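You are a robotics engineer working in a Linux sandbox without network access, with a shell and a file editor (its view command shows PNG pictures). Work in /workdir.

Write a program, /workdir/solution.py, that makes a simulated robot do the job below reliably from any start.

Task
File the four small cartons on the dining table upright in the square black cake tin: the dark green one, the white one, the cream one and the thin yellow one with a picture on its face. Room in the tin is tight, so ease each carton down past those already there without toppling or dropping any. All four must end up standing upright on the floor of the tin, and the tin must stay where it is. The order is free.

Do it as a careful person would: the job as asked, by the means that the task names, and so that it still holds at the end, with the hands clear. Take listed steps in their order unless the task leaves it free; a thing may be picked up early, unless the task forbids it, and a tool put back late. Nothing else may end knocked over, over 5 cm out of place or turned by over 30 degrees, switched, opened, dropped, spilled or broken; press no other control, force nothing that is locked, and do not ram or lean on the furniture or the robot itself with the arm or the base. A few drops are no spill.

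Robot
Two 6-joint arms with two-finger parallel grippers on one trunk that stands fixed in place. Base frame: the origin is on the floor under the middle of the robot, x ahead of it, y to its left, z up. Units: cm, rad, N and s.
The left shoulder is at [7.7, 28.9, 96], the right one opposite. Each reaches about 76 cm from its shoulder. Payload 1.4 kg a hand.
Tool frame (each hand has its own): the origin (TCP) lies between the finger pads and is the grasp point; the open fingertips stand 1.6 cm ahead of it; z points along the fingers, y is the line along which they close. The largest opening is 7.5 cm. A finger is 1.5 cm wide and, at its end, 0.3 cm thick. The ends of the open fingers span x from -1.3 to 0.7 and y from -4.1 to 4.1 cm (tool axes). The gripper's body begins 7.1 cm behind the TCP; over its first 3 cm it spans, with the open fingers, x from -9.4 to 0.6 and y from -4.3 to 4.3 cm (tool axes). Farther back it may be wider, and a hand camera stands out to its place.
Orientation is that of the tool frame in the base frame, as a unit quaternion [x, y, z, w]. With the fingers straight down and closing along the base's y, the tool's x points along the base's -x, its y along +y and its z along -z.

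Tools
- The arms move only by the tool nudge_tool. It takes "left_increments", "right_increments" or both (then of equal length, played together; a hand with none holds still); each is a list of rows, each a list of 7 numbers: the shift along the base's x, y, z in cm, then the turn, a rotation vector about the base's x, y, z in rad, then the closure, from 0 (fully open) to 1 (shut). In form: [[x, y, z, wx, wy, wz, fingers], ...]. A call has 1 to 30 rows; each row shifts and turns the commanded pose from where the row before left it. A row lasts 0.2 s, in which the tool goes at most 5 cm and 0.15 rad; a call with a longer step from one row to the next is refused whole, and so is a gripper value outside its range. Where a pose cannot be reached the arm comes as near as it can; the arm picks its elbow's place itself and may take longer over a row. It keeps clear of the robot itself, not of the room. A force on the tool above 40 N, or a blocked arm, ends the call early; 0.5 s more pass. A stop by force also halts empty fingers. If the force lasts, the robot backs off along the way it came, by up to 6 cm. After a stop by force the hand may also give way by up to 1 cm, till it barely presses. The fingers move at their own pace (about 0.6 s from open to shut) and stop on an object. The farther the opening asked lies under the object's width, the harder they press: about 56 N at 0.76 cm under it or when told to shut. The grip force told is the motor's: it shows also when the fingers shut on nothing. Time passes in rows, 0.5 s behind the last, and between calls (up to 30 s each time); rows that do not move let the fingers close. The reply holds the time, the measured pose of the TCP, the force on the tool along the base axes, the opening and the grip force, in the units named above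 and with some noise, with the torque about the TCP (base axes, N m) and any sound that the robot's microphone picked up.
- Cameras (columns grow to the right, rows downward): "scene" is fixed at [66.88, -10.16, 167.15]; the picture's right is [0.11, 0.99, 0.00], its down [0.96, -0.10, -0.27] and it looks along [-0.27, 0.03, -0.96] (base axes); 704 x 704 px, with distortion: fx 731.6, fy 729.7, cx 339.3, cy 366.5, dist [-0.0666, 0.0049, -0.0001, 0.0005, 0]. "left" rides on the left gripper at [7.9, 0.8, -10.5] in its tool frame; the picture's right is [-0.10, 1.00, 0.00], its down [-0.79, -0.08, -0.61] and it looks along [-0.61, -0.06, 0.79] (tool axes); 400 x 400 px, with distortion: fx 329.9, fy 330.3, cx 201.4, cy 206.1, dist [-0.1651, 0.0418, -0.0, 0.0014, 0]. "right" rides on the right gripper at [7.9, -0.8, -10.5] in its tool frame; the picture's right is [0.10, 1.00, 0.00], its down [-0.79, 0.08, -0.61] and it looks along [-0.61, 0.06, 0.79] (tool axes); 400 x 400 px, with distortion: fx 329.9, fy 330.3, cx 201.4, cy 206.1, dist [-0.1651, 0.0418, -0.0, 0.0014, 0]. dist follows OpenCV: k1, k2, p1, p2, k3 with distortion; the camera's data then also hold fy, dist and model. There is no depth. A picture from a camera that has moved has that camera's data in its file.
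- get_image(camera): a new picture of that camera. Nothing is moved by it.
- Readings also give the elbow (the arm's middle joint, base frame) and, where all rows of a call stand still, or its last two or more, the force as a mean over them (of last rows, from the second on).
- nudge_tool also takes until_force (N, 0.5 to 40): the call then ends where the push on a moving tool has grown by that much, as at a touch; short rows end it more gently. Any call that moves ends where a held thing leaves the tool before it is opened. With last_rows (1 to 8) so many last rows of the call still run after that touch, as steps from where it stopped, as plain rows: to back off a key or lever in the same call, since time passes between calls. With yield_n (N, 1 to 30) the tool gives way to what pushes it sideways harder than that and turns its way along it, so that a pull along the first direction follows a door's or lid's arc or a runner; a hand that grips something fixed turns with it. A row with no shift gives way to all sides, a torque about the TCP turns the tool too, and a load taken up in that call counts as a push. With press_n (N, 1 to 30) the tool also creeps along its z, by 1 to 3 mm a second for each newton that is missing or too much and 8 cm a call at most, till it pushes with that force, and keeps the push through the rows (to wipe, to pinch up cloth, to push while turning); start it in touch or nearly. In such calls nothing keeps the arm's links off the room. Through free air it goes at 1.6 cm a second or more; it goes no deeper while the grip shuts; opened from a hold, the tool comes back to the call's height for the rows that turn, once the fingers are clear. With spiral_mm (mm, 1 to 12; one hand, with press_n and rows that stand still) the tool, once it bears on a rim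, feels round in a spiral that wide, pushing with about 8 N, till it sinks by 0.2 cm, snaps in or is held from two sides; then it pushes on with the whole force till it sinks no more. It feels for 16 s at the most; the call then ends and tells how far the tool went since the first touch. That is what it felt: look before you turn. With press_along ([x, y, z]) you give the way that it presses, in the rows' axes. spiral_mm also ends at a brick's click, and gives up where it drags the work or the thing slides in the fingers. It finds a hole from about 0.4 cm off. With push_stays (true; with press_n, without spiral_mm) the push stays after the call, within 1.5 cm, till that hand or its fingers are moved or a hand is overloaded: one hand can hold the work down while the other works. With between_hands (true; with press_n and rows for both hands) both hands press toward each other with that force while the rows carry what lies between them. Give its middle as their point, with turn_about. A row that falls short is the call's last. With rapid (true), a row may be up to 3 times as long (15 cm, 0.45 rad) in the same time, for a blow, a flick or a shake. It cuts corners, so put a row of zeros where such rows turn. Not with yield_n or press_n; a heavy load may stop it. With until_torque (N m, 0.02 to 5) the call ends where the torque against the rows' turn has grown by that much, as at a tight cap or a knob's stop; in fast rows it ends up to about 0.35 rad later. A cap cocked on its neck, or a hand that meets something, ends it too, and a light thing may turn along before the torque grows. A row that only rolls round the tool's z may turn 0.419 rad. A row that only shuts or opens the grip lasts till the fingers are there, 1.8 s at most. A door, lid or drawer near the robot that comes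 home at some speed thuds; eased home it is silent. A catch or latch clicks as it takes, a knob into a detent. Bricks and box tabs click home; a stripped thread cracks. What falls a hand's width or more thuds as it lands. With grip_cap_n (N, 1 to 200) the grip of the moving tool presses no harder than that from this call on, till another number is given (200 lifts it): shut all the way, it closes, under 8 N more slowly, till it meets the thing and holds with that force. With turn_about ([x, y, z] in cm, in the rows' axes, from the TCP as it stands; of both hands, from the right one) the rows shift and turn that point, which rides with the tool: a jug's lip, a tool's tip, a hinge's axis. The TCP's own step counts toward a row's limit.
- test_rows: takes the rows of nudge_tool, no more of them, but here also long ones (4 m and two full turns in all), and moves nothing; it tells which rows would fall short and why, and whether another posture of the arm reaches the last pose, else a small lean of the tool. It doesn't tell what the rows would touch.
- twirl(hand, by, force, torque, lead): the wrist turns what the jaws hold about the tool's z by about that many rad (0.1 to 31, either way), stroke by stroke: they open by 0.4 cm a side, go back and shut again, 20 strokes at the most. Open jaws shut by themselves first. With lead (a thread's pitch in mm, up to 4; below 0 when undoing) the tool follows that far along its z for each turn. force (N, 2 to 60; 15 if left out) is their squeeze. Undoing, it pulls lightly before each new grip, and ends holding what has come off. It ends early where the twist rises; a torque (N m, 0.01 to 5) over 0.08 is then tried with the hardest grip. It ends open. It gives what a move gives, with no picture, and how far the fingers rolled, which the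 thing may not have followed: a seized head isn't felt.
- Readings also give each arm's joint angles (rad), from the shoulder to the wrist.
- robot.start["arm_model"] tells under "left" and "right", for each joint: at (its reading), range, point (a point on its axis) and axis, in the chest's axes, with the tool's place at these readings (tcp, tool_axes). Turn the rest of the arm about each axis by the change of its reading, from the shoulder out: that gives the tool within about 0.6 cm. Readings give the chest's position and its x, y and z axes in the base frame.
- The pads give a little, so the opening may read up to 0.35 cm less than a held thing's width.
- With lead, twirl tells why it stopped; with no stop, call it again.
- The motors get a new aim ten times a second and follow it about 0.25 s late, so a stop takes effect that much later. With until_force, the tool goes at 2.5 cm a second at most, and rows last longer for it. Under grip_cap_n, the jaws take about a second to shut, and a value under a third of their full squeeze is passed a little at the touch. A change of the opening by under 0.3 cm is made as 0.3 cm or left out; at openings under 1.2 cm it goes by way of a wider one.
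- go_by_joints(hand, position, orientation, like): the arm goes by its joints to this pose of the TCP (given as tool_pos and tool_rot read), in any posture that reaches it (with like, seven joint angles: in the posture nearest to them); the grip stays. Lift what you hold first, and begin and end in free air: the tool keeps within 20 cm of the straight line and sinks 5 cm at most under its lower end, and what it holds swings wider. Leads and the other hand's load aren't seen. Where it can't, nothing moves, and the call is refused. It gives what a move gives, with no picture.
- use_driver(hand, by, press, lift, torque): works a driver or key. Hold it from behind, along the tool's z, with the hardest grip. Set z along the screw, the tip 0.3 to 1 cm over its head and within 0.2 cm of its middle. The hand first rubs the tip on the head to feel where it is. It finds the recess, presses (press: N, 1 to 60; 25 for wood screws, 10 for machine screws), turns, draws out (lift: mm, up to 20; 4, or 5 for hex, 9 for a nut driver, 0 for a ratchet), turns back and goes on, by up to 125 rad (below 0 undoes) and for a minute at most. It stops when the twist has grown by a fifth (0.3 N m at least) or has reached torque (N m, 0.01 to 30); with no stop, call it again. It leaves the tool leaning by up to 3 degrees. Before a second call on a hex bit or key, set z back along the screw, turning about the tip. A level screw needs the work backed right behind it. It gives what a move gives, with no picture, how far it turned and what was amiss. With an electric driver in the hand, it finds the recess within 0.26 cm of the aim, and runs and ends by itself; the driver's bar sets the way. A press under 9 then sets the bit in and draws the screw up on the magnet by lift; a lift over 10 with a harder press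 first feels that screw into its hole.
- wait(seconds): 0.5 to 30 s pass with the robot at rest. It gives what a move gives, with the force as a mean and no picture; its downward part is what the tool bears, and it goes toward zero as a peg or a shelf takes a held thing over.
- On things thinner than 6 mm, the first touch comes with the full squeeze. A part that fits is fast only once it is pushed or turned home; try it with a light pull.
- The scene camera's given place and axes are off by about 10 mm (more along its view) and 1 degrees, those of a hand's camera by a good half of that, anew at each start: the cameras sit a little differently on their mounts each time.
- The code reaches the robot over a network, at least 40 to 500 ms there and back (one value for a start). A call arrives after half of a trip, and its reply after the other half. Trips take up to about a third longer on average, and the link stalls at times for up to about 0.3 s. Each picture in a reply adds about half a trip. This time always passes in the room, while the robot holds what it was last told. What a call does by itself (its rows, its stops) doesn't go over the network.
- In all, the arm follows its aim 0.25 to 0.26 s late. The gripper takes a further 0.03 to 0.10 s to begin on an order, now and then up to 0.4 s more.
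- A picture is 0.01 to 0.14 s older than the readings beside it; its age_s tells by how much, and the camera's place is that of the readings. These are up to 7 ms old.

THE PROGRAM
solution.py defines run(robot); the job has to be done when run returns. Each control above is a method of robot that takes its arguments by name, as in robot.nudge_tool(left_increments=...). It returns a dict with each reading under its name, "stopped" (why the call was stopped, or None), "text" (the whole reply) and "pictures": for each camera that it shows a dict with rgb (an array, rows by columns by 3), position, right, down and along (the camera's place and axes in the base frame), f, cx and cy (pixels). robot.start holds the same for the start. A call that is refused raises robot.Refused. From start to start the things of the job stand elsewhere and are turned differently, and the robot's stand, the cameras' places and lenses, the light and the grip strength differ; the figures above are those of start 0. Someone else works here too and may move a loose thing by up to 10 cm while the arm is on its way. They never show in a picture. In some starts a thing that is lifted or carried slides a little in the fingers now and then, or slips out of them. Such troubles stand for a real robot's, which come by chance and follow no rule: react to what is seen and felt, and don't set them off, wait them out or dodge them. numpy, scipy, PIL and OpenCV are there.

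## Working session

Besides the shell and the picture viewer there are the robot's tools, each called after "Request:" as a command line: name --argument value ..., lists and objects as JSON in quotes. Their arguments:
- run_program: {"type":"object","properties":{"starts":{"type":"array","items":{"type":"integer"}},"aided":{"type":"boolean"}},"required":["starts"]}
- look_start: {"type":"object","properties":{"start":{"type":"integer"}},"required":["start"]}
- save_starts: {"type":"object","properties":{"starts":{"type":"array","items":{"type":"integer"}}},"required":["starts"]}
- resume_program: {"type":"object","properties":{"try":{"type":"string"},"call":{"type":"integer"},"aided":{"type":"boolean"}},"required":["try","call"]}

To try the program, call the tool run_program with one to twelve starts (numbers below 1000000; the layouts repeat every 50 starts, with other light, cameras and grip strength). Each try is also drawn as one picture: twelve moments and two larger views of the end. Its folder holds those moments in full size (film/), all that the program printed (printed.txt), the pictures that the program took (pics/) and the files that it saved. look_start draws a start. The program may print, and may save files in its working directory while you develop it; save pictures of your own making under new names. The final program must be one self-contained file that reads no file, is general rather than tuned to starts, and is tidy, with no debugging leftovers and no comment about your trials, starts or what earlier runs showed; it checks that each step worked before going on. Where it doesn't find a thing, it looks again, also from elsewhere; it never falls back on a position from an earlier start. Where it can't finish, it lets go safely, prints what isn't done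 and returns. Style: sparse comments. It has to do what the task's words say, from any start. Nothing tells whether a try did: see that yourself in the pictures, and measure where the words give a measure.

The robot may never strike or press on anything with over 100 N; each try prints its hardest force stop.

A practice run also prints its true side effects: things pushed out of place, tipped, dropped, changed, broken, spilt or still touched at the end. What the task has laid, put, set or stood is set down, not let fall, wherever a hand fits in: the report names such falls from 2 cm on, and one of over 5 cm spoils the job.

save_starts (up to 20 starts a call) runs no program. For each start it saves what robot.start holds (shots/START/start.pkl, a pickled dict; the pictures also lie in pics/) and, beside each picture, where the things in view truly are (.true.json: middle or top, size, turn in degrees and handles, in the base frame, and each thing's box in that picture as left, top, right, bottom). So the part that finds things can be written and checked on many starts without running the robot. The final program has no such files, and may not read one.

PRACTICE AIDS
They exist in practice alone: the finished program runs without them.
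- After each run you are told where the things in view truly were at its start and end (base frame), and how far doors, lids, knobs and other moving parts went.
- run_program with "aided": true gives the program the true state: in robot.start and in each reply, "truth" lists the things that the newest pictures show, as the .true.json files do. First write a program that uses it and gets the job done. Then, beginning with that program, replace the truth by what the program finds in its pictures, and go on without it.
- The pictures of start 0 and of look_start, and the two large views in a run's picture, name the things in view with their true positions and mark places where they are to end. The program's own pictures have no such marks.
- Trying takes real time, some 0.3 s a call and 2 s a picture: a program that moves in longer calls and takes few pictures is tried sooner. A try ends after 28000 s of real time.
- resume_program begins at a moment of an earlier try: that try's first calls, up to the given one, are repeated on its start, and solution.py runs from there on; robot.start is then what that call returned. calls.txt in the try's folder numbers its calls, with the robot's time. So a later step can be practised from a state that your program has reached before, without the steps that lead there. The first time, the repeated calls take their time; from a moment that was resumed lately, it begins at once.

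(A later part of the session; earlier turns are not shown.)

Request:
run_program --starts '[84,85,86,87,88,89]' --aided true

```text
start 84: the program ran to its end; ended at 254 s after 115 calls; force stops 0; side effects: cake candles1 was dropped, not set down; picture: runs/015_start84/film.png
truly, at the start (base frame, cm): box of stock cubes middle [46.7, -10.1, 80.5], turned 145.0 degrees; cake tin1 top [56.6, 2.4, 76.4], turned 52.0 degrees; box of bay leaves middle [32.9, -6.3, 81.0], turned 139.0 degrees; box of dried yeast middle [62.2, -19.0, 80.7], turned -82.0 degrees; box of cake candles middle [27.9, 7.5, 81.0], turned -34.0 degrees; napkin middle [20.9, 28.3, 76.1], its own corners [[42.2, 30.9, 76.2], [20.0, 48.3, 76.4], [1.6, 26.3, 76.1], [23.6, 8.9, 76.1]], 100% lying open; square cake tin middle [56.6, 2.4, 78.2], turned 52.0 degrees; apple middle [50.3, 40.4, 79.1], turned 135.0 degrees; left dining table drawer middle [40.1, 27.1, 64.4], slid to 0.0 (shut 0.0, open 60.5); apple middle [61.0, 39.4, 79.2], turned 136.0 degrees
truly, at the end (base frame, cm): box of stock cubes middle [56.3, 8.0, 80.9], turned 142.0 degrees; cake tin1 top [56.6, 2.4, 76.4], turned 52.0 degrees; box of bay leaves middle [61.8, 1.5, 81.4], turned 142.0 degrees; box of dried yeast middle [57.6, -3.1, 81.1], turned -38.0 degrees; box of cake candles middle [49.2, 1.0, 81.4], turned -37.0 degrees; apple middle [50.3, 40.4, 79.1], turned 135.0 degrees; napkin middle [20.9, 28.3, 76.1], its own corners [[42.2, 30.9, 76.2], [20.0, 48.3, 76.4], [1.6, 26.3, 76.1], [23.6, 8.9, 76.1]], 100% lying open; apple middle [61.0, 39.4, 79.2], turned 136.0 degrees
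truly, parts that move: left dining table drawer slides from 0 (shut) to 605 (open) mm: 0 at the start, 0 to 0 on the way, 0 at the end; right dining table drawer slides from 0 (shut) to 605 (open) mm: 0 at the start, 0 to 0 on the way, 0 at the end
INJECTED DROP carry 4 share 0.94 at [48.55, 1.0, 98.03]
Looking again, as the yellow carton slipped out.
All four cartons stand in the tin.

start 85: the program ran to its end; ended at 286 s after 161 calls; force stops 0; side effects: none; picture: runs/015_start85/film.png
truly, at the start (base frame, cm): box of stock cubes middle [67.0, -10.7, 80.5], turned 129.0 degrees; cake tin1 top [60.4, 10.5, 76.4], turned -124.0 degrees; box of bay leaves middle [45.5, 3.0, 81.0], turned -30.0 degrees; box of dried yeast middle [66.2, -22.3, 80.7], turned -15.0 degrees; box of cake candles middle [37.4, 8.3, 81.0], turned -19.0 degrees; napkin middle [31.5, 31.8, 76.1], its own corners [[52.8, 34.4, 76.2], [30.6, 51.8, 76.4], [12.2, 29.8, 76.1], [34.2, 12.4, 76.1]], 100% lying open; square cake tin middle [60.4, 10.5, 78.2], turned -124.0 degrees; left dining table drawer middle [50.7, 30.7, 64.4], slid to 0.0 (shut 0.0, open 60.5)
truly, at the end (base frame, cm): box of stock cubes middle [53.9, 8.0, 80.9], turned 146.0 degrees; cake tin1 top [60.4, 10.5, 76.4], turned -124.0 degrees; box of bay leaves middle [57.5, 12.6, 81.4], turned -124.0 degrees; box of dried yeast middle [61.6, 4.7, 81.1], turned 56.0 degrees; box of cake candles middle [67.1, 11.3, 81.4], turned -34.0 degrees; napkin middle [31.5, 31.8, 76.1], its own corners [[52.8, 34.4, 76.2], [30.6, 51.8, 76.4], [12.2, 29.8, 76.1], [34.2, 12.5, 76.1]], 100% lying open; apple middle [60.9, 43.9, 79.1], turned 135.0 degrees
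truly, parts that move: left dining table drawer slides from 0 (shut) to 605 (open) mm: 0 at the start, 0 to 0 on the way, 0 at the end; right dining table drawer slides from 0 (shut) to 605 (open) mm: 0 at the start, 0 to 0 on the way, 0 at the end
INJECTED DROP carry 2 share 0.18 at [46.23, 4.26, 92.71]
Looking again, as the white carton slipped out.
All four cartons stand in the tin.

start 86: the program ran to its end; ended at 244 s after 116 calls; force stops 0; side effects: stock cubes1 was dropped, not set down; picture: runs/015_start86/film.png
truly, at the start (base frame, cm): box of stock cubes middle [50.1, -7.5, 80.5], turned 128.0 degrees; cake tin1 top [58.0, 5.9, 76.4], turned -147.0 degrees; box of bay leaves middle [42.2, -2.2, 81.0], turned -43.0 degrees; box of dried yeast middle [63.1, -23.6, 80.7], turned 31.0 degrees; box of cake candles middle [37.8, 9.8, 81.0], turned -27.0 degrees; napkin middle [27.9, 28.3, 76.1], its own corners [[49.3, 30.9, 76.2], [27.1, 48.3, 76.4], [8.7, 26.3, 76.1], [30.7, 8.9, 76.1]], 100% lying open; square cake tin middle [58.0, 5.9, 78.2], turned -147.0 degrees; left dining table drawer middle [47.2, 27.1, 64.4], slid to 0.0 (shut 0.0, open 60.5); apple middle [57.4, 40.4, 79.1], turned 135.0 degrees
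truly, at the end (base frame, cm): box of stock cubes middle [54.1, 6.1, 80.9], turned 123.0 degrees; cake tin1 top [58.0, 5.9, 76.4], turned -147.0 degrees; box of bay leaves middle [60.0, 11.3, 81.4], turned 33.0 degrees; box of dried yeast middle [58.1, -1.0, 81.1], turned 33.0 degrees; box of cake candles middle [64.0, 4.3, 81.4], turned -58.0 degrees; napkin middle [27.9, 28.3, 76.1], its own corners [[49.3, 30.9, 76.2], [27.1, 48.3, 76.4], [8.7, 26.3, 76.1], [30.7, 8.9, 76.1]], 100% lying open; apple middle [57.4, 40.4, 79.1], turned 135.0 degrees
truly, parts that move: left dining table drawer slides from 0 (shut) to 605 (open) mm: 0 at the start, 0 to 0 on the way, 0 at the end; right dining table drawer slides from 0 (shut) to 605 (open) mm: 0 at the start, 0 to 0 on the way, 0 at the end
INJECTED DROP carry 1 share 0.70 at [54.7, 5.79, 95.02]
Looking again, as the green carton slipped out.
All four cartons stand in the tin.

start 87: the program ran to its end; ended at 223 s after 119 calls; force stops 0; side effects: bay leaves1 was dropped, not set down; picture: runs/015_start87/film.png
truly, at the start (base frame, cm): box of stock cubes middle [48.4, -13.9, 80.5], turned -120.0 degrees; cake tin1 top [56.4, 6.8, 76.4], turned -148.0 degrees; box of bay leaves middle [41.4, -3.4, 81.0], turned 118.0 degrees; box of dried yeast middle [69.9, -26.7, 80.7], turned 117.0 degrees; box of cake candles middle [37.2, 4.7, 81.0], turned -12.0 degrees; napkin middle [27.9, 28.3, 76.1], its own corners [[49.3, 30.9, 76.2], [27.1, 48.3, 76.4], [8.7, 26.3, 76.1], [30.7, 8.9, 76.1]], 100% lying open; square cake tin middle [56.4, 6.8, 78.2], turned -148.0 degrees; apple middle [57.4, 40.4, 79.1], turned 135.0 degrees
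truly, at the end (base frame, cm): box of stock cubes middle [58.9, 3.9, 80.9], turned -147.0 degrees; box of bay leaves middle [54.2, 9.5, 81.4], turned -148.0 degrees; box of dried yeast middle [53.9, 0.5, 81.1], turned 122.0 degrees; box of cake candles middle [62.3, 10.3, 81.4], turned -58.0 degrees; napkin middle [27.9, 28.3, 76.1], its own corners [[49.3, 30.9, 76.2], [27.1, 48.3, 76.4], [8.7, 26.3, 76.1], [30.7, 8.9, 76.1]], 100% lying open; apple middle [57.4, 40.4, 79.1], turned 135.0 degrees
truly, parts that move: right dining table drawer slides from 0 (shut) to 605 (open) mm: 0 at the start, 0 to 0 on the way, 0 at the end
INJECTED DROP carry 2 share 1.04 at [54.83, 9.71, 91.94]
Looking again, as the white carton slipped out.
All four cartons stand in the tin.

start 88: the program ran to its end; ended at 288 s after 146 calls; force stops 0; side effects: none; picture: runs/015_start88/film.png
truly, at the start (base frame, cm): box of stock cubes middle [48.9, -15.1, 80.5], turned 176.0 degrees; cake tin1 top [56.6, 11.6, 76.4], turned -130.0 degrees; box of bay leaves middle [34.4, -1.8, 81.0], turned 129.0 degrees; box of dried yeast middle [59.2, -11.1, 80.7], turned 15.0 degrees; box of cake candles middle [40.2, 17.2, 81.0], turned -103.0 degrees; napkin middle [24.4, 31.8, 76.1], its own corners [[45.8, 34.4, 76.2], [23.6, 51.8, 76.4], [5.2, 29.8, 76.1], [27.2, 12.4, 76.1]], 100% lying open; square cake tin middle [56.6, 11.6, 78.2], turned -130.0 degrees; left dining table drawer middle [43.7, 30.7, 64.4], slid to 0.0 (shut 0.0, open 60.5); apple middle [53.9, 43.9, 79.1], turned 135.0 degrees
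truly, at the end (base frame, cm): box of stock cubes middle [57.5, 6.0, 80.9], turned -130.0 degrees; cake tin1 top [56.6, 11.6, 76.4], turned -130.0 degrees; box of bay leaves middle [63.0, 11.8, 81.4], turned 140.0 degrees; box of dried yeast middle [51.1, 11.1, 81.1], turned 51.0 degrees; box of cake candles middle [56.2, 17.7, 81.4], turned -130.0 degrees; napkin middle [24.4, 31.8, 76.1], its own corners [[45.8, 34.4, 76.2], [23.6, 51.8, 76.4], [5.2, 29.8, 76.1], [27.2, 12.4, 76.1]], 100% lying open; apple middle [53.9, 43.9, 79.1], turned 135.0 degrees; apple middle [64.5, 42.9, 79.2], turned 136.0 degrees
truly, parts that move: left dining table drawer slides from 0 (shut) to 605 (open) mm: 0 at the start, 0 to 0 on the way, 0 at the end; right dining table drawer slides from 0 (shut) to 605 (open) mm: 0 at the start, 0 to 0 on the way, 0 at the end
INJECTED DROP carry 2 share 0.43 at [43.15, 16.36, 93.09]
Looking again, as the yellow carton slipped out.
All four cartons stand in the tin.

start 89: the program ran to its end; ended at 288 s after 142 calls; force stops 0; side effects: bay leaves1 tipped; bay leaves1 was dropped, not set down; picture: runs/015_start89/film.png
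truly, at the start (base frame, cm): box of stock cubes middle [46.7, -5.7, 80.5], turned 143.0 degrees; cake tin1 top [63.3, 2.1, 76.4], turned 157.0 degrees; box of bay leaves middle [34.6, -2.6, 81.0], turned 81.0 degrees; box of dried yeast middle [54.0, -21.3, 80.7], turned -86.0 degrees; box of cake candles middle [27.2, 7.0, 81.0], turned 60.0 degrees; napkin middle [20.9, 35.3, 76.1], its own corners [[42.2, 38.0, 76.2], [20.0, 55.4, 76.4], [1.6, 33.4, 76.1], [23.6, 16.0, 76.1]], 100% lying open; square cake tin middle [63.3, 2.1, 78.2], turned 157.0 degrees; left dining table drawer middle [40.1, 34.2, 64.4], slid to 0.0 (shut 0.0, open 60.5)
truly, at the end (base frame, cm): box of stock cubes middle [60.9, 5.2, 80.9], turned 158.0 degrees; cake tin1 top [63.3, 2.0, 76.4], turned 157.0 degrees; box of bay leaves middle [59.6, -1.5, 78.1], turned 69.0 degrees; box of dried yeast middle [66.0, -3.4, 81.1], turned -108.0 degrees; box of cake candles middle [66.0, 7.8, 81.4], turned 157.0 degrees; napkin middle [20.9, 35.3, 76.1], its own corners [[42.2, 38.0, 76.2], [20.0, 55.4, 76.4], [1.6, 33.4, 76.1], [23.6, 16.0, 76.1]], 100% lying open; apple middle [50.3, 47.5, 79.1], turned 135.0 degrees; apple middle [61.0, 46.5, 79.2], turned 136.0 degrees
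truly, parts that move: left dining table drawer slides from 0 (shut) to 605 (open) mm: 0 at the start, 0 to 0 on the way, 0 at the end; right dining table drawer slides from 0 (shut) to 605 (open) mm: 0 at the start, 0 to 0 on the way, 0 at the end
INJECTED DROP carry 4 share 0.85 at [54.16, -0.27, 96.54]
Looking again, as the white carton slipped out.
Not done: white
```

```bash
cd /workdir/dev; export OMP_NUM_THREADS=1 OPENBLAS_NUM_THREADS=1; grep -A30 "INJECTED" ../runs/015_start89/log.txt | cut -c1-150; python3 show.py 015_start89 32z 32zr | tail -3
```

```text
INJECTED DROP carry 4 share 0.85 at [54.16, -0.27, 96.54]
Looking again, as the white carton slipped out.
   route right up 0.0 to [ 30.  -44.  103.4] (+1.4)
   loose cream [0.09 0.43 0.   0.   0.   0.08] q 0.16 -> 0.87
  look scene #37 t=287 c88/132(0.0,0) g87/134(0.0,0) t72/372(0.0,0) y88/109(0.0,0)
     true: TRUE-MOVED white [25.   1.1 -2.9] tilt 90 TRUE-MOVED cream [ 0.3 -0.3  0. ] tilt 0
   found white 0.99 at [60.5 -1.5 77.9] up [-0.  1.  0.]
Not done: white
32 left {'green': (0.76, 153), 'all': (0.74, 509), 'yellow': (0.88, 98), 'cream': (0.84, 88), 'tin': (0.71, 317)} []
32 left {'green': (0.76, 153), 'all': (0.74, 509), 'yellow': (0.88, 98), 'cream': (0.84, 88), 'tin': (0.71, 317)} []
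```

View /workdir/view/a.png

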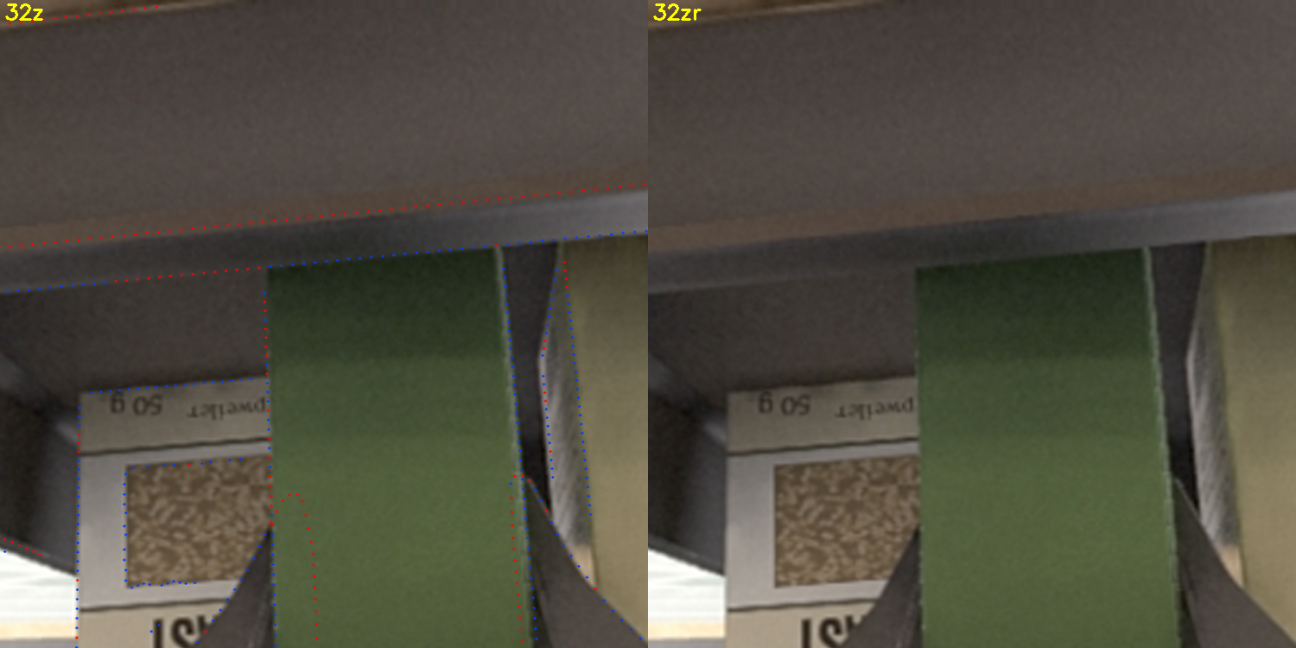

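```bash
cd /workdir/dev; export OMP_NUM_THREADS=1 OPENBLAS_NUM_THREADS=1; python3 show.py 015_start89 37nz 37zr | tail -1
```

```text
37 scene {'cream': (0.88, 132), 'green': (0.87, 134), 'tin': (0.72, 372), 'yellow': (0.88, 109)} []
```

View /workdir/view/a.png

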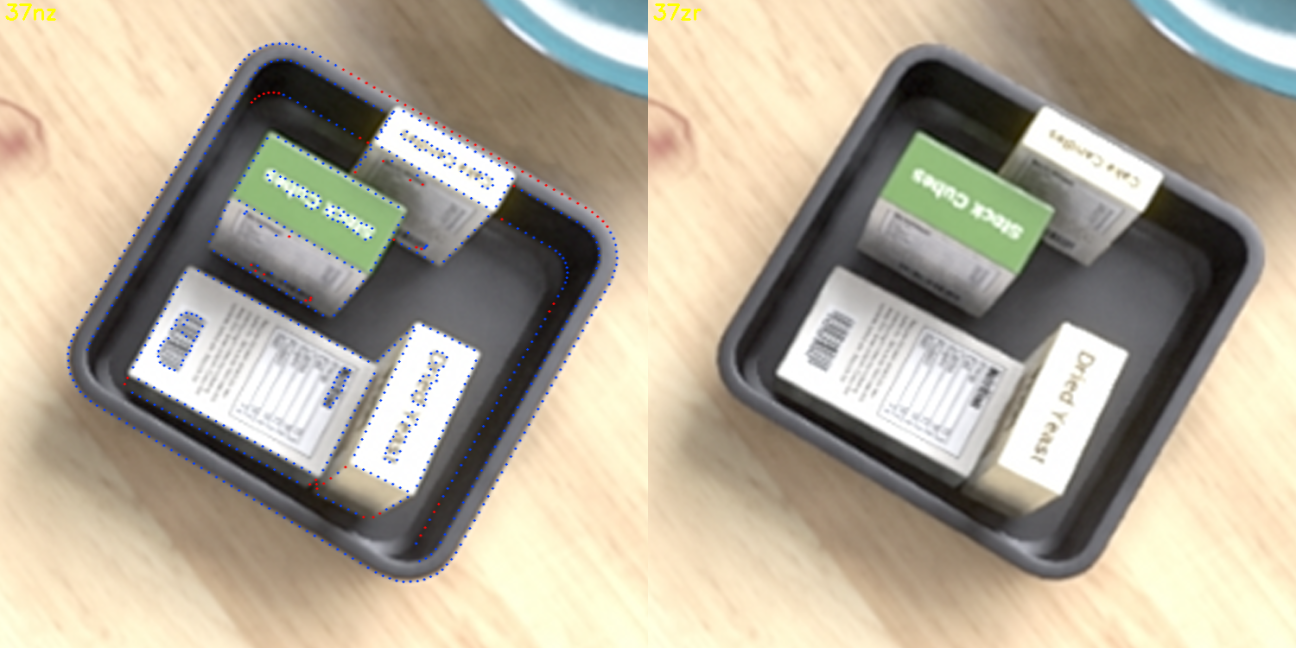

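```bash
cd /workdir/dev; wc -l p*.py; cat build.py; cat p0_head.py p1_geom.py p1b_arm.py
```

```text
   12 p0_head.py
   90 p1_geom.py
   64 p1b_arm.py
   55 p2_print.py
  145 p3_vision.py
  109 p3b_fit.py
  286 p4_world.py
  268 p5_plan.py
  366 p6_exec.py
   63 p9_dev.py
   29 prof.py
 1487 total
import sys,os
D=os.path.dirname(os.path.abspath(__file__))
final='final' in sys.argv
head=open(D+'/p0_head.py').read()
parts=[open(f'{D}/{p}.py').read().strip('\n') for p in['p1_geom','p1b_arm','p2_print','p3_vision','p3b_fit','p4_world','p5_plan','p6_exec']]
s=head.rstrip('\n')+'\n\n'+'\n\n\n'.join(parts)+'\n'
if final:
    s=''.join(l for l in s.splitlines(True) if not l.rstrip().endswith('# DEV'))
else:
    s+=f"\nFAULT, SEED = {os.environ.get('FAULT')!r}, {os.environ.get('SEED', 0)}\n"+open(D+'/p9_dev.py').read()
open(D+'/../solution.py','w').write(s);print(len(s.splitlines()),'lines')
"""Files four cartons upright in a cake tin. Lengths are in cm, poses are 4 x 4 matrices."""
import base64
import collections
import contextlib
import functools
import itertools
import zlib

import cv2
import numpy as np
from scipy.spatial import ConvexHull
from scipy.spatial.transform import Rotation, Slerp
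TABLE = 76.0
TIN_HALF, TIN_INNER, TIN_FLAT, TIN_RIM, TIN_FLOOR = 10.1, 9.1, 8.4, 4.6, 0.4
CARTONS = {  # width, thickness, height
    "green": (7.0, 3.5, 9.0),
    "white": (6.0, 3.5, 10.0),
    "cream": (7.0, 3.0, 9.5),
    "yellow": (6.0, 2.0, 10.0),
}
HALF = {name: np.array(size) / 2 for name, size in CARTONS.items()}
HANDS = {"left": -1, "right": 1}
OPEN = 7.5
UP = np.array([0.0, 0.0, 1.0])


# ---------------------------------------------------------------- geometry

def frame(position, rotation=np.eye(3)):
    position, rotation = np.asarray(position, float), np.asarray(rotation, float)
    pose = np.zeros(np.broadcast_shapes(position.shape[:-1], rotation.shape[:-2]) + (4, 4))
    pose[..., :3, :3], pose[..., :3, 3], pose[..., 3, 3] = rotation, position, 1
    return pose


def inverse(pose):
    rotation = np.swapaxes(pose[..., :3, :3], -1, -2)
    return frame(-(rotation @ pose[..., :3, 3:])[..., 0], rotation)


def carry(pose, points):
    return points @ np.swapaxes(pose[..., :3, :3], -1, -2) + pose[..., None, :3, 3]


def turn(vector):
    return cv2.Rodrigues(np.asarray(vector, float))[0]


def turn_vector(rotation):
    return Rotation.from_matrix(rotation).as_rotvec()


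def spin(axis, angle):
    angle = np.asarray(angle, float)
    i, j = (axis + 1) % 3, (axis + 2) % 3
    rotation = np.zeros(angle.shape + (3, 3))
    rotation[..., axis, axis] = 1
    rotation[..., i, i] = rotation[..., j, j] = np.cos(angle)
    rotation[..., j, i], rotation[..., i, j] = np.sin(angle), -np.sin(angle)
    return rotation


def moved(pose, change):
    """The pose shifted along and turned about its own axes."""
    return pose @ frame(change[:3], turn(change[3:]))


def twists(pose):
    """The motion, about the outer origin, that each of the six small changes of a pose makes."""
    rotation = pose[:3, :3]
    return np.block([[rotation, np.cross(pose[:3, 3], rotation.T).T], [np.zeros((3, 3)), rotation]])


def nudged(pose, change):
    """The pose shifted along and turned about the outer axes."""
    return frame(pose[:3, 3] + change[:3], turn(change[3:]) @ pose[:3, :3])


def difference(pose, reference):
    return np.r_[pose[:3, 3] - reference[:3, 3], turn_vector(pose[:3, :3] @ reference[:3, :3].T)]


def unit(vectors):
    return vectors / (np.linalg.norm(vectors, axis=-1, keepdims=True) + 1e-12)


def corners(low, high):
    return np.array(list(itertools.product(*zip(low, high))), float)


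def solid(points):
    """Bounding planes (outward normal, offset) of the convex hull of the points."""
    return np.unique(ConvexHull(points).equations.round(5), axis=0)


def blocked(points, eye, planes):
    """Which lines of sight from the eye to the points pass through the solid."""
    near, far = planes[:, :3] @ eye + planes[:, 3], points @ planes[:, :3].T + planes[:, 3]
    crossing = near / np.where(near == far, 1e-9, near - far)
    enter = np.where(near > 0, np.where(far < 0, crossing, 2), 0).max(1)
    leave = np.where((near <= 0) & (far > 0), crossing, 1).min(1)
    return enter < leave
# ---------------------------------------------------------------- the robot's build

UPPER_ARM, FOREARM, BEND = 26.4, np.hypot(24.5, 6.0), np.arctan2(6.0, 24.5)
JOINT_LOW = np.array([-2.583, -1.536, BEND + 0.05, -1.536, 0.035, -2.059])
JOINT_HIGH = np.array([3.019, 2.059, 3.054, 1.536, 3.107, 2.059])
FINGER_OUTLINE = np.array([(-4.45, 0, -4), (-2.8, 0, -1.5), (-1.86, 0, 0), (-1.11, 0, 0.9), (-0.44, 0, 1.6),
                           (0.65, 0, 1.6), (0.65, 0.26, 1.6), (0.7, 0.41, 0.6), (0.75, 0.51, -0.4),
                           (0.83, 0.9, -2), (0.96, 1.83, -4.5)])


def arm_chain(hand, q):
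    """A point on each joint's axis, these axes, and the tool's pose."""
    side = HANDS[hand]
    links = (((6, -30 * side, 96), 2, side, 0), ((2, 0, 0), 1, 1, 0), ((0, 0, UPPER_ARM), 1, 1, np.pi / 2),
             ((24.5, 0, 6), 1, 1, 0), ((7.4, 0, 0), 2, -side, np.pi / 2), ((0, 0, 0), 0, side, 0))
    pose, points, axes = np.eye(4), [], []
    for angle, (offset, axis, sense, zero) in zip(q, links):
        pose = pose @ frame(offset, spin(axis, sense * (angle - zero)))
        points.append(pose[:3, 3])
        axes.append(sense * pose[:3, axis])
    return np.array(points), np.array(axes), pose @ frame((16.63, 0, -4.4), spin(1, np.pi / 2))


def arm_joints(hand, poses):
    """Joint angles for tool poses, and the reach that is left to spare."""
    side, x, y, z = HANDS[hand], *np.moveaxis(poses[..., :3, :3], -1, 0)
    wrist = poses[..., :3, 3] - 16.63 * z - 4.4 * x - (6, -30 * side, 96)
    yaw = np.arctan2(wrist[..., 1], wrist[..., 0])
    ahead, aside, down = np.moveaxis((z[..., None, :] @ spin(2, yaw))[..., 0, :] * (1, 1, -1), -1, 0)
    pitch = np.arctan2(down, ahead)
    normal = (spin(2, yaw) @ spin(1, pitch))[..., 2]
    roll = np.arctan2((y * normal).sum(-1), -(x * normal).sum(-1))
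    out = np.hypot(wrist[..., 0], wrist[..., 1]) - 2 - 7.4 * np.cos(pitch)
    rise = wrist[..., 2] + 7.4 * np.sin(pitch)
    bend = np.arccos(np.clip((out ** 2 + rise ** 2 - UPPER_ARM ** 2 - FOREARM ** 2) / (2 * UPPER_ARM * FOREARM), -1, 1))
    shoulder = np.arctan2(out, rise) - np.arctan2(FOREARM * np.sin(bend), UPPER_ARM + FOREARM * np.cos(bend))
    q = np.stack([side * yaw, shoulder, bend + BEND, pitch - shoulder - bend - BEND + np.pi / 2,
                  np.pi / 2 - side * np.arcsin(np.clip(aside, -1, 1)), side * roll], -1)
    return q, UPPER_ARM + FOREARM - np.hypot(out, rise)


def pointing(position, heading, tilt):
    """A tool pose that closes level, with the fingers tilted from straight down toward the heading."""
    return frame(position, spin(2, heading) @ spin(1, np.pi - np.asarray(tilt)))


def gripper_solids(width):
    """The two fingers and the rack they run on, as corner points in the tool frame."""
    sections = ((1.8, -0.7, 0.8, 0.45), (-5.6, -6.8, 1.1, 2.4))
    finger = np.array([(x, width / 2 + y, z) for z, back, front, thick in sections
                       for x in (back, front) for y in (0.1, thick)])
    return [finger, finger * (1, -1, 1), corners((-9.4, -8, -10), (1.1, 8, -5.9))]


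def arm_spheres(hand, q):
    """Centres and radii of spheres that cover the whole arm as a camera sees it."""
    points, axes, tool = arm_chain(hand, q)
    links = [np.linspace(a, b, 7) for a, b in zip(points[1:3], points[2:4])]
    links = np.vstack(links + [points[4] - HANDS[hand] * axes[4] * [[0], [3.5], [7]], (points[3] + points[4]) / 2])
    rack = [(x, y, -8, 3.8) for x in (-1, -4.5, -8) for y in (-5.5, -1.8, 1.8, 5.5)]
    fingers = [(x, y, z, 2.8) for x, z in ((0, 0), (-1, -4), (-4, -4)) for y in (-4, -2, 2, 4)]
    gripper = np.array(rack + fingers + [(-4.4, 0, -12, 5.5), (2.5, 0, -12, 2.5), (6, 0, -12, 2.5), (9, 0, -12, 3.3)])
    return np.vstack([np.column_stack([links, np.full(len(links), 6)]),
                      np.column_stack([carry(tool, gripper[:, :3]), gripper[:, 3]])])
```

```bash
cd /workdir/dev; cat p5_plan.py
```

```text
# ---------------------------------------------------------------- planning

# An obstacle is an upright box that reaches down to the table: x, y, yaw, half length, half width, top.
TRUNK = [(4, 0, 0, 12.7, 44, 85.8), (0, 0, 0, 4, 4, 200), (6, 30, 0, 7, 7, 104), (6, -30, 0, 7, 7, 104)]
SPREAD, HOVER = 2.0, 7.5  # how much wider than a carton the fingers open, and how high above it they first stop
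EXTRA_MOVE, GIVE_UP = 3.0, 60.0  # costs
Move = collections.namedtuple("Move", "name hand grasp place")


def hand_spheres(hand, width):
    """Centres and radii in the tool frame: the body and the camera first, then the fingers."""
    rack = [(x, y, -7.9, 1.9) for x in (-0.9, -4.4, -7.9) for y in (-4, -1.3, 1.3, 4)]
    camera = [(8.9, -0.8 * HANDS[hand], -11.7, 2.1)] + [(x, 0, -12, 1) for x in (2.5, 4.5, 6.5)]
    sections = ((1.45, 0.16, (-0.4, 0.5)), (0, 0.26, (-1.6, 0.5)), (-1.5, 0.42, (-2.4, 0.4)),
                (-3, 0.66, (-3.2, -1.4, 0.25)), (-4.5, 0.95, (-4, -2, 0.05)), (-6, 1.2, (-6, -3, -0.1)))
    fingers = [(x, side * (width / 2 + r), z, r) for z, r, xs in sections for x in xs for side in (1, -1)]
    return np.array(rack + camera + [(-4.4, 0, -13, 3.6), (-4.4, 0, -17.5, 4.5)] + fingers)


def carton_spheres(name):
    grid = np.array(list(itertools.product(np.linspace(-1, 1, 7), (-1, 0, 1), np.linspace(-1, 1, 5))))
    points = grid[(np.abs(grid) == 1).sum(1) >= 2] * HALF[name]
    return np.column_stack([points, np.zeros(len(points))])


def placed(poses, spheres):
    centres = carry(poses, spheres[..., :3])
    return np.concatenate([centres, np.broadcast_to(spheres[..., 3:], centres.shape[:-1] + (1,))], -1).astype(np.float32)


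def obstacles(name, pose):
    if name == "tin":
        walls = pose @ frame((0, 0, 0), spin(2, np.arange(4) * np.pi / 2)) @ frame((9.3, 0, 0))
        return [(*wall[:2, 3], np.arctan2(wall[1, 0], wall[0, 0]), 0.8, TIN_HALF, TABLE + TIN_RIM) for wall in walls]
    level = np.abs(pose[2, :3]).argmin()
    yaw = np.arctan2(pose[1, level], pose[0, level]) % np.pi
    length, width, height = np.abs(spin(2, -yaw) @ pose[:3, :3]) @ HALF[name]
    return [tuple(np.round((*pose[:2, 3], yaw, length, width, pose[2, 3] + height), 2))]


def surroundings(world):
    return TRUNK + [box for name, pose in world.things().items() for box in obstacles(name, pose)]


def gap(spheres, obstacle):
    x, y, yaw, length, width, top = map(float, obstacle)
    dx, dy, cos, sin = spheres[..., 0] - x, spheres[..., 1] - y, float(np.cos(yaw)), float(np.sin(yaw))
    beyond = (np.abs(dx * cos + dy * sin) - length, np.abs(dy * cos - dx * sin) - width, spheres[..., 2] - top)
    return (np.sqrt(sum(np.maximum(part, 0) ** 2 for part in beyond)) - spheres[..., 3]).min(-1)


def risk(room):
    return np.where(room > 0.25, 3 * np.exp((0.25 - np.maximum(room, 0)) / 0.4), np.inf)


def strain(world, hand, tools):
    room = world.leeway(hand, tools)
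    return np.where(room > 0.04, 2 * np.exp(-np.maximum(room, 0) / 0.08), np.inf)


def span(name, grasp):
    return 2 * HALF[name][np.abs(grasp[:3, 1]).argmax()]


def opening(name, grasp):
    return min(OPEN, span(name, grasp) + SPREAD)


def grasps(name, rotation):
    """Tool poses, in a carton's frame, that take it from above as it rests, each with what speaks against it."""
    half, level = HALF[name], np.argsort(np.abs(rotation[2]))
    for (across, along), side in itertools.product(itertools.permutations(level[:2]), (1, -1)):
        if 2 * half[across] > OPEN:
            continue
        ahead, tall = side * rotation[:, along], half[level[2]]
        tight = {6: 1.2, 7: 3.5}.get(round(2 * half[across]), 0)
        for tilt, offset in itertools.product(np.radians(np.arange(-40, 71, 10)), (-0.5, 0, 0.5)):
            if offset and half[along] < 2.5 or offset > 0 and level[2] == 2 and tilt > 0:
                continue
            position = ahead * offset * half[along] + UP * max(tall - 2.2, 2.15 - tall)
            grasp = frame((0, 0, 0), rotation.T) @ pointing(position, np.arctan2(ahead[1], ahead[0]), tilt)
            yield grasp, tight + 0.3 * abs(offset) + 0.6 * (tilt - 0.45) ** 2


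def slots(name, tin):
    room = TIN_FLAT - HALF[name][:2] - 0.9
    grid = itertools.product(range(4), (-1, 0, 1), np.linspace(-1, 1, 7))
    return [tin @ frame((0, 0, TIN_FLOOR + HALF[name][2]), spin(2, quarter * np.pi / 2)) @ frame((*(room * (u, v)), 0))
            for quarter, u, v in grid]


class Ways:
    """How one carton can get into the tin: directly, or set down on the way to take it anew."""

    def __init__(self, world, name, spots):
        self.name, self.holder, start = name, world.held.get(name), world.locate(name)[0]
        rests = [np.eye(3)]
        if start[2, 2] < 0.7:
            rests.append(max(RESTS, key=lambda rest: rest[2] @ start[2, :3]))
        options = [option for rest in rests for option in grasps(name, rest)]
        if self.holder:
            options.insert(0, (inverse(world.value[name]), 0))
        in_slots = slots(name, world.value["tin"])
        aside = [frame((*spot, TABLE + np.abs(rest[2]) @ HALF[name]), spin(2, yaw) @ rest)
                 for spot in spots for rest in rests for yaw in np.arange(12) * np.pi / 6]
        self.places, self.slots = np.array([start] + in_slots + aside), range(1, 1 + len(in_slots))
        self.footprints = placed(self.places, carton_spheres(name))
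        self.takes, costs, spheres, cramped = [], [], [], []
        for hand, (index, (grasp, cost)) in itertools.product(HANDS, enumerate(options)):
            own = placed(grasp, hand_spheres(hand, opening(name, grasp)))
            tools = self.places @ grasp
            around = placed(self.places, own)
            cost = cost + np.maximum(strain(world, hand, tools), strain(world, hand, raised(tools, HOVER))) / 2
            cost += risk((around[..., 2] - around[..., 3]).min(-1) - TABLE + 0.2) + np.where(tools[:, 2, 2] > 0, np.inf, 0)
            cost += sum(6.0 * (np.linalg.norm((tools - pose) * (8, 8, 8, 1), axis=(1, 2)) < 6)
                        for side, pose in world.sore if side == hand)
            if self.holder:
                cost[0] = 0 if (hand, index) == (self.holder, 0) else np.inf
            inside = np.linalg.norm(np.maximum(np.abs(own[:18, :3]) - HALF[name], 0), axis=1) - own[:18, 3]
            if (inside.min() > 0.6 or self.holder and index == 0) and np.isfinite(cost).any():
                self.takes.append((hand, grasp))
                costs.append(cost)
                spheres.append(around[np.isfinite(cost)])
                cramped.append(world.leeway(hand, raised(tools, 11.5)) < 0.02)
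        self.base, self.spheres, self.cramped = np.array(costs, np.float32), np.concatenate(spheres), np.array(cramped)
        self.usable, self.known = np.isfinite(self.base), {}
        self.base = self.costs(TRUNK + obstacles("tin", world.value["tin"]))

    def among(self, obstacle):
        if obstacle not in self.known:
            cost = self.known[obstacle] = np.zeros(self.base.shape, np.float32)
            cost[self.usable] = risk(gap(self.spheres, obstacle))
            room = gap(self.footprints, obstacle)
            cost[:, 1:] += risk(room[1:])
            if obstacle[5] > TABLE + 8:  # there must be reach enough to lift the carton over a neighbour
                cost += 3.0 * self.cramped * (room < 5)
            if self.holder:
                cost[:, 0] = 0
        return self.known[obstacle]

    def costs(self, boxes):
        return sum(map(self.among, boxes), self.base)

    def chains(self, boxes, length):
        """For each number of moves, the cost of reaching each place, and of holding the carton each way before it."""
        cost, steps = self.costs(boxes), []
        holding = cost[:, 0]
        for _ in range(length):
            reaching = (holding[:, None] + cost).min(0)
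            reaching[0] = np.inf
            steps.append((holding, reaching))
            holding = (reaching + cost).min(1) + EXTRA_MOVE
        return cost, steps

    def first_move(self, boxes, slot):
        cost, steps = self.chains(boxes, 3)
        place = slot
        for count in range(np.argmin([reaching[slot] for _, reaching in steps]), -1, -1):
            take = (steps[count][0] + cost[:, place]).argmin()
            if count:
                place = (steps[count - 1][1] + cost[take]).argmin()
        return Move(self.name, *self.takes[take], self.places[place])


def plan(world, names, spots):
    """The next move of the best order and arrangement found for the named cartons, or None."""
    ways = {name: Ways(world, name, spots) for name in names}
    boxes = {name: obstacles(name, pose)[0] for name, pose in world.things().items() if name != "tin"}
    staying = [box for name, box in boxes.items() if name not in names]

    @functools.cache
    def slot_costs(name, others):
        steps = ways[name].chains(staying + list(others), 2 if upright(ways[name].places[0]) else 3)[1]
        return np.min([reaching for _, reaching in steps], 0)

    @functools.cache
    def slot_box(name, slot):
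        return obstacles(name, ways[name].places[slot])[0]

    def prospect(entry):
        cost, done, filled, _ = entry
        return cost + sum(min(GIVE_UP, slot_costs(name, filled)[ways[name].slots].min())
                          for name in names if name not in done)

    beam, finished = [(0, frozenset(), frozenset(), ())], []
    for _ in names:
        children = {}
        for cost, done, filled, steps in beam:
            for name in [name for name in world.held if name not in done] or [n for n in names if n not in done]:
                waiting = {boxes[other] for other in names if other != name and other not in done and other in boxes}
                prices = slot_costs(name, filled | waiting)
                for slot in ways[name].slots:
                    key = done | {name}, filled | {slot_box(name, slot)}
                    if cost + prices[slot] < children.get(key, (np.inf,))[0]:
                        children[key] = cost + prices[slot], *key, steps + ((name, slot),)
        beam = sorted(sorted(children.values(), key=lambda entry: entry[0])[:2500], key=prospect)[:40]
        finished += [(cost + GIVE_UP * (len(names) - len(done)), steps) for cost, done, _, steps in beam]
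    if not finished:
        return None
    cost, steps = min(finished)
    name, slot = steps[0]
    move = ways[name].first_move([box for other, box in boxes.items() if other != name], slot)
    plan.last = cost, steps  # DEV
    return move


def raised(pose, height):
    return frame((0, 0, height)) @ pose


def bearing(hand, position):
    return np.arctan2(position[1] + 30 * HANDS[hand], position[0] - 6)


def route(world, hand, goal, least):
    """Tool poses that lead from above the tool to at least `least` above the goal, or None where there is no way."""
    start, share, rng = world.tool(hand), np.linspace(0, 1, 25), np.random.default_rng(0)
    held = [name for name, holder in world.held.items() if holder == hand]
    spheres = np.vstack([hand_spheres(hand, world.width(hand))] +
                        [placed(world.value[name], carton_spheres(name)) for name in held])
    headings = []
    for pose in (start, goal):
        radial = bearing(hand, pose[:3, 3])
        headings.append(radial + (np.arctan2(-pose[0, 1], pose[1, 1]) - radial + np.pi) % (2 * np.pi) - np.pi)
    swing = headings[1] - headings[0]
    rest = turn_vector(spin(2, -swing) @ goal[:3, :3] @ start[:3, :3].T)
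    turns = spin(2, share * swing) @ Rotation.from_rotvec(np.outer(share, rest)).as_matrix() @ start[:3, :3]

    floor = TABLE if held and not world.unknown() else TABLE + 9.5  # where it may, it keeps above any carton

    def rooms_at(poses):
        around = placed(poses, spheres)
        return np.array([gap(around, box) for box in surroundings(world)] +
                        [(around[..., 2] - around[..., 3]).min(-1) - floor])

    least_leeway = min(0.01, world.leeway(hand, start) - 0.01)
    least_room = np.minimum(0.6, rooms_at(start) - 0.05)[:, None]
    least_room[-1] = min(least_room[-1], TABLE + 0.6 - floor)

    def tried(shapes):
        first = start[:3, 3] + np.maximum(shapes[:, None, :1], 0) * UP
        last = goal[:3, 3] + np.maximum(shapes[:, None, 1:2], least) * UP
        bulge = np.sin(np.pi * share)[:, None] * shapes[:, None, 2:]
        poses = frame(first + share[:, None] * (last - first) + bulge, turns)
        rooms, tight = rooms_at(poses).min(2), world.leeway(hand, poses).min(1)
        length = np.linalg.norm(np.diff(poses[..., :3, 3], axis=1), axis=2).sum(1)
        length += (first - start[:3, 3])[:, 0, 2] + (last - goal[:3, 3])[:, 0, 2]
        cost = 0.03 * length + 3 * np.exp(((1 if held else 2) - rooms) / 0.7).sum(0) + 2 * np.exp(-tight / 0.06)
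        cost += 1000 * ((tight < least_leeway) | (rooms < least_room).any(0))
        return shapes[cost.argmin()], poses[cost.argmin()], cost.min()

    best = tried(rng.normal((7, 7, 0, 0, 1), (6, 6, 5, 5, 3), (160, 5)))
    for scatter in (2.5, 1.2):
        best = tried(best[0] + rng.normal(0, scatter, (60, 5)) * (np.arange(60) > 0)[:, None])
    return best[1] if best[2] < 1000 else None


def viewpoint(world, hand, target, aside):
    """A tool pose, well above things, from which the hand's camera sees the target; None if there is none."""
    heading, tilt, distance = np.reshape(np.meshgrid(np.linspace(-1, 1, 11), np.linspace(0, 0.7, 8),
                                                     np.arange(20, 42, 3)), (3, -1))
    turns = pointing(np.zeros(3), bearing(hand, target) + heading, tilt)[:, :3, :3]
    eyes = target - turns @ unit(np.array([-0.42, 0, 0.91])) * distance[:, None]
    poses = frame(eyes - turns @ world.value[hand, "mount"][:3, 3], turns)
    around = placed(poses, hand_spheres(hand, OPEN))
    room = np.min([gap(around, box) for box in TRUNK] + [(around[..., 2] - around[..., 3]).min(1) - TABLE - 10], 0)
    cost = 3 * strain(world, hand, poses) + risk(room - 4) + 2 * (heading - aside) ** 2 + ((distance - 26) / 12) ** 2
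    return poses[cost.argmin()] if np.isfinite(cost.min()) else None
```

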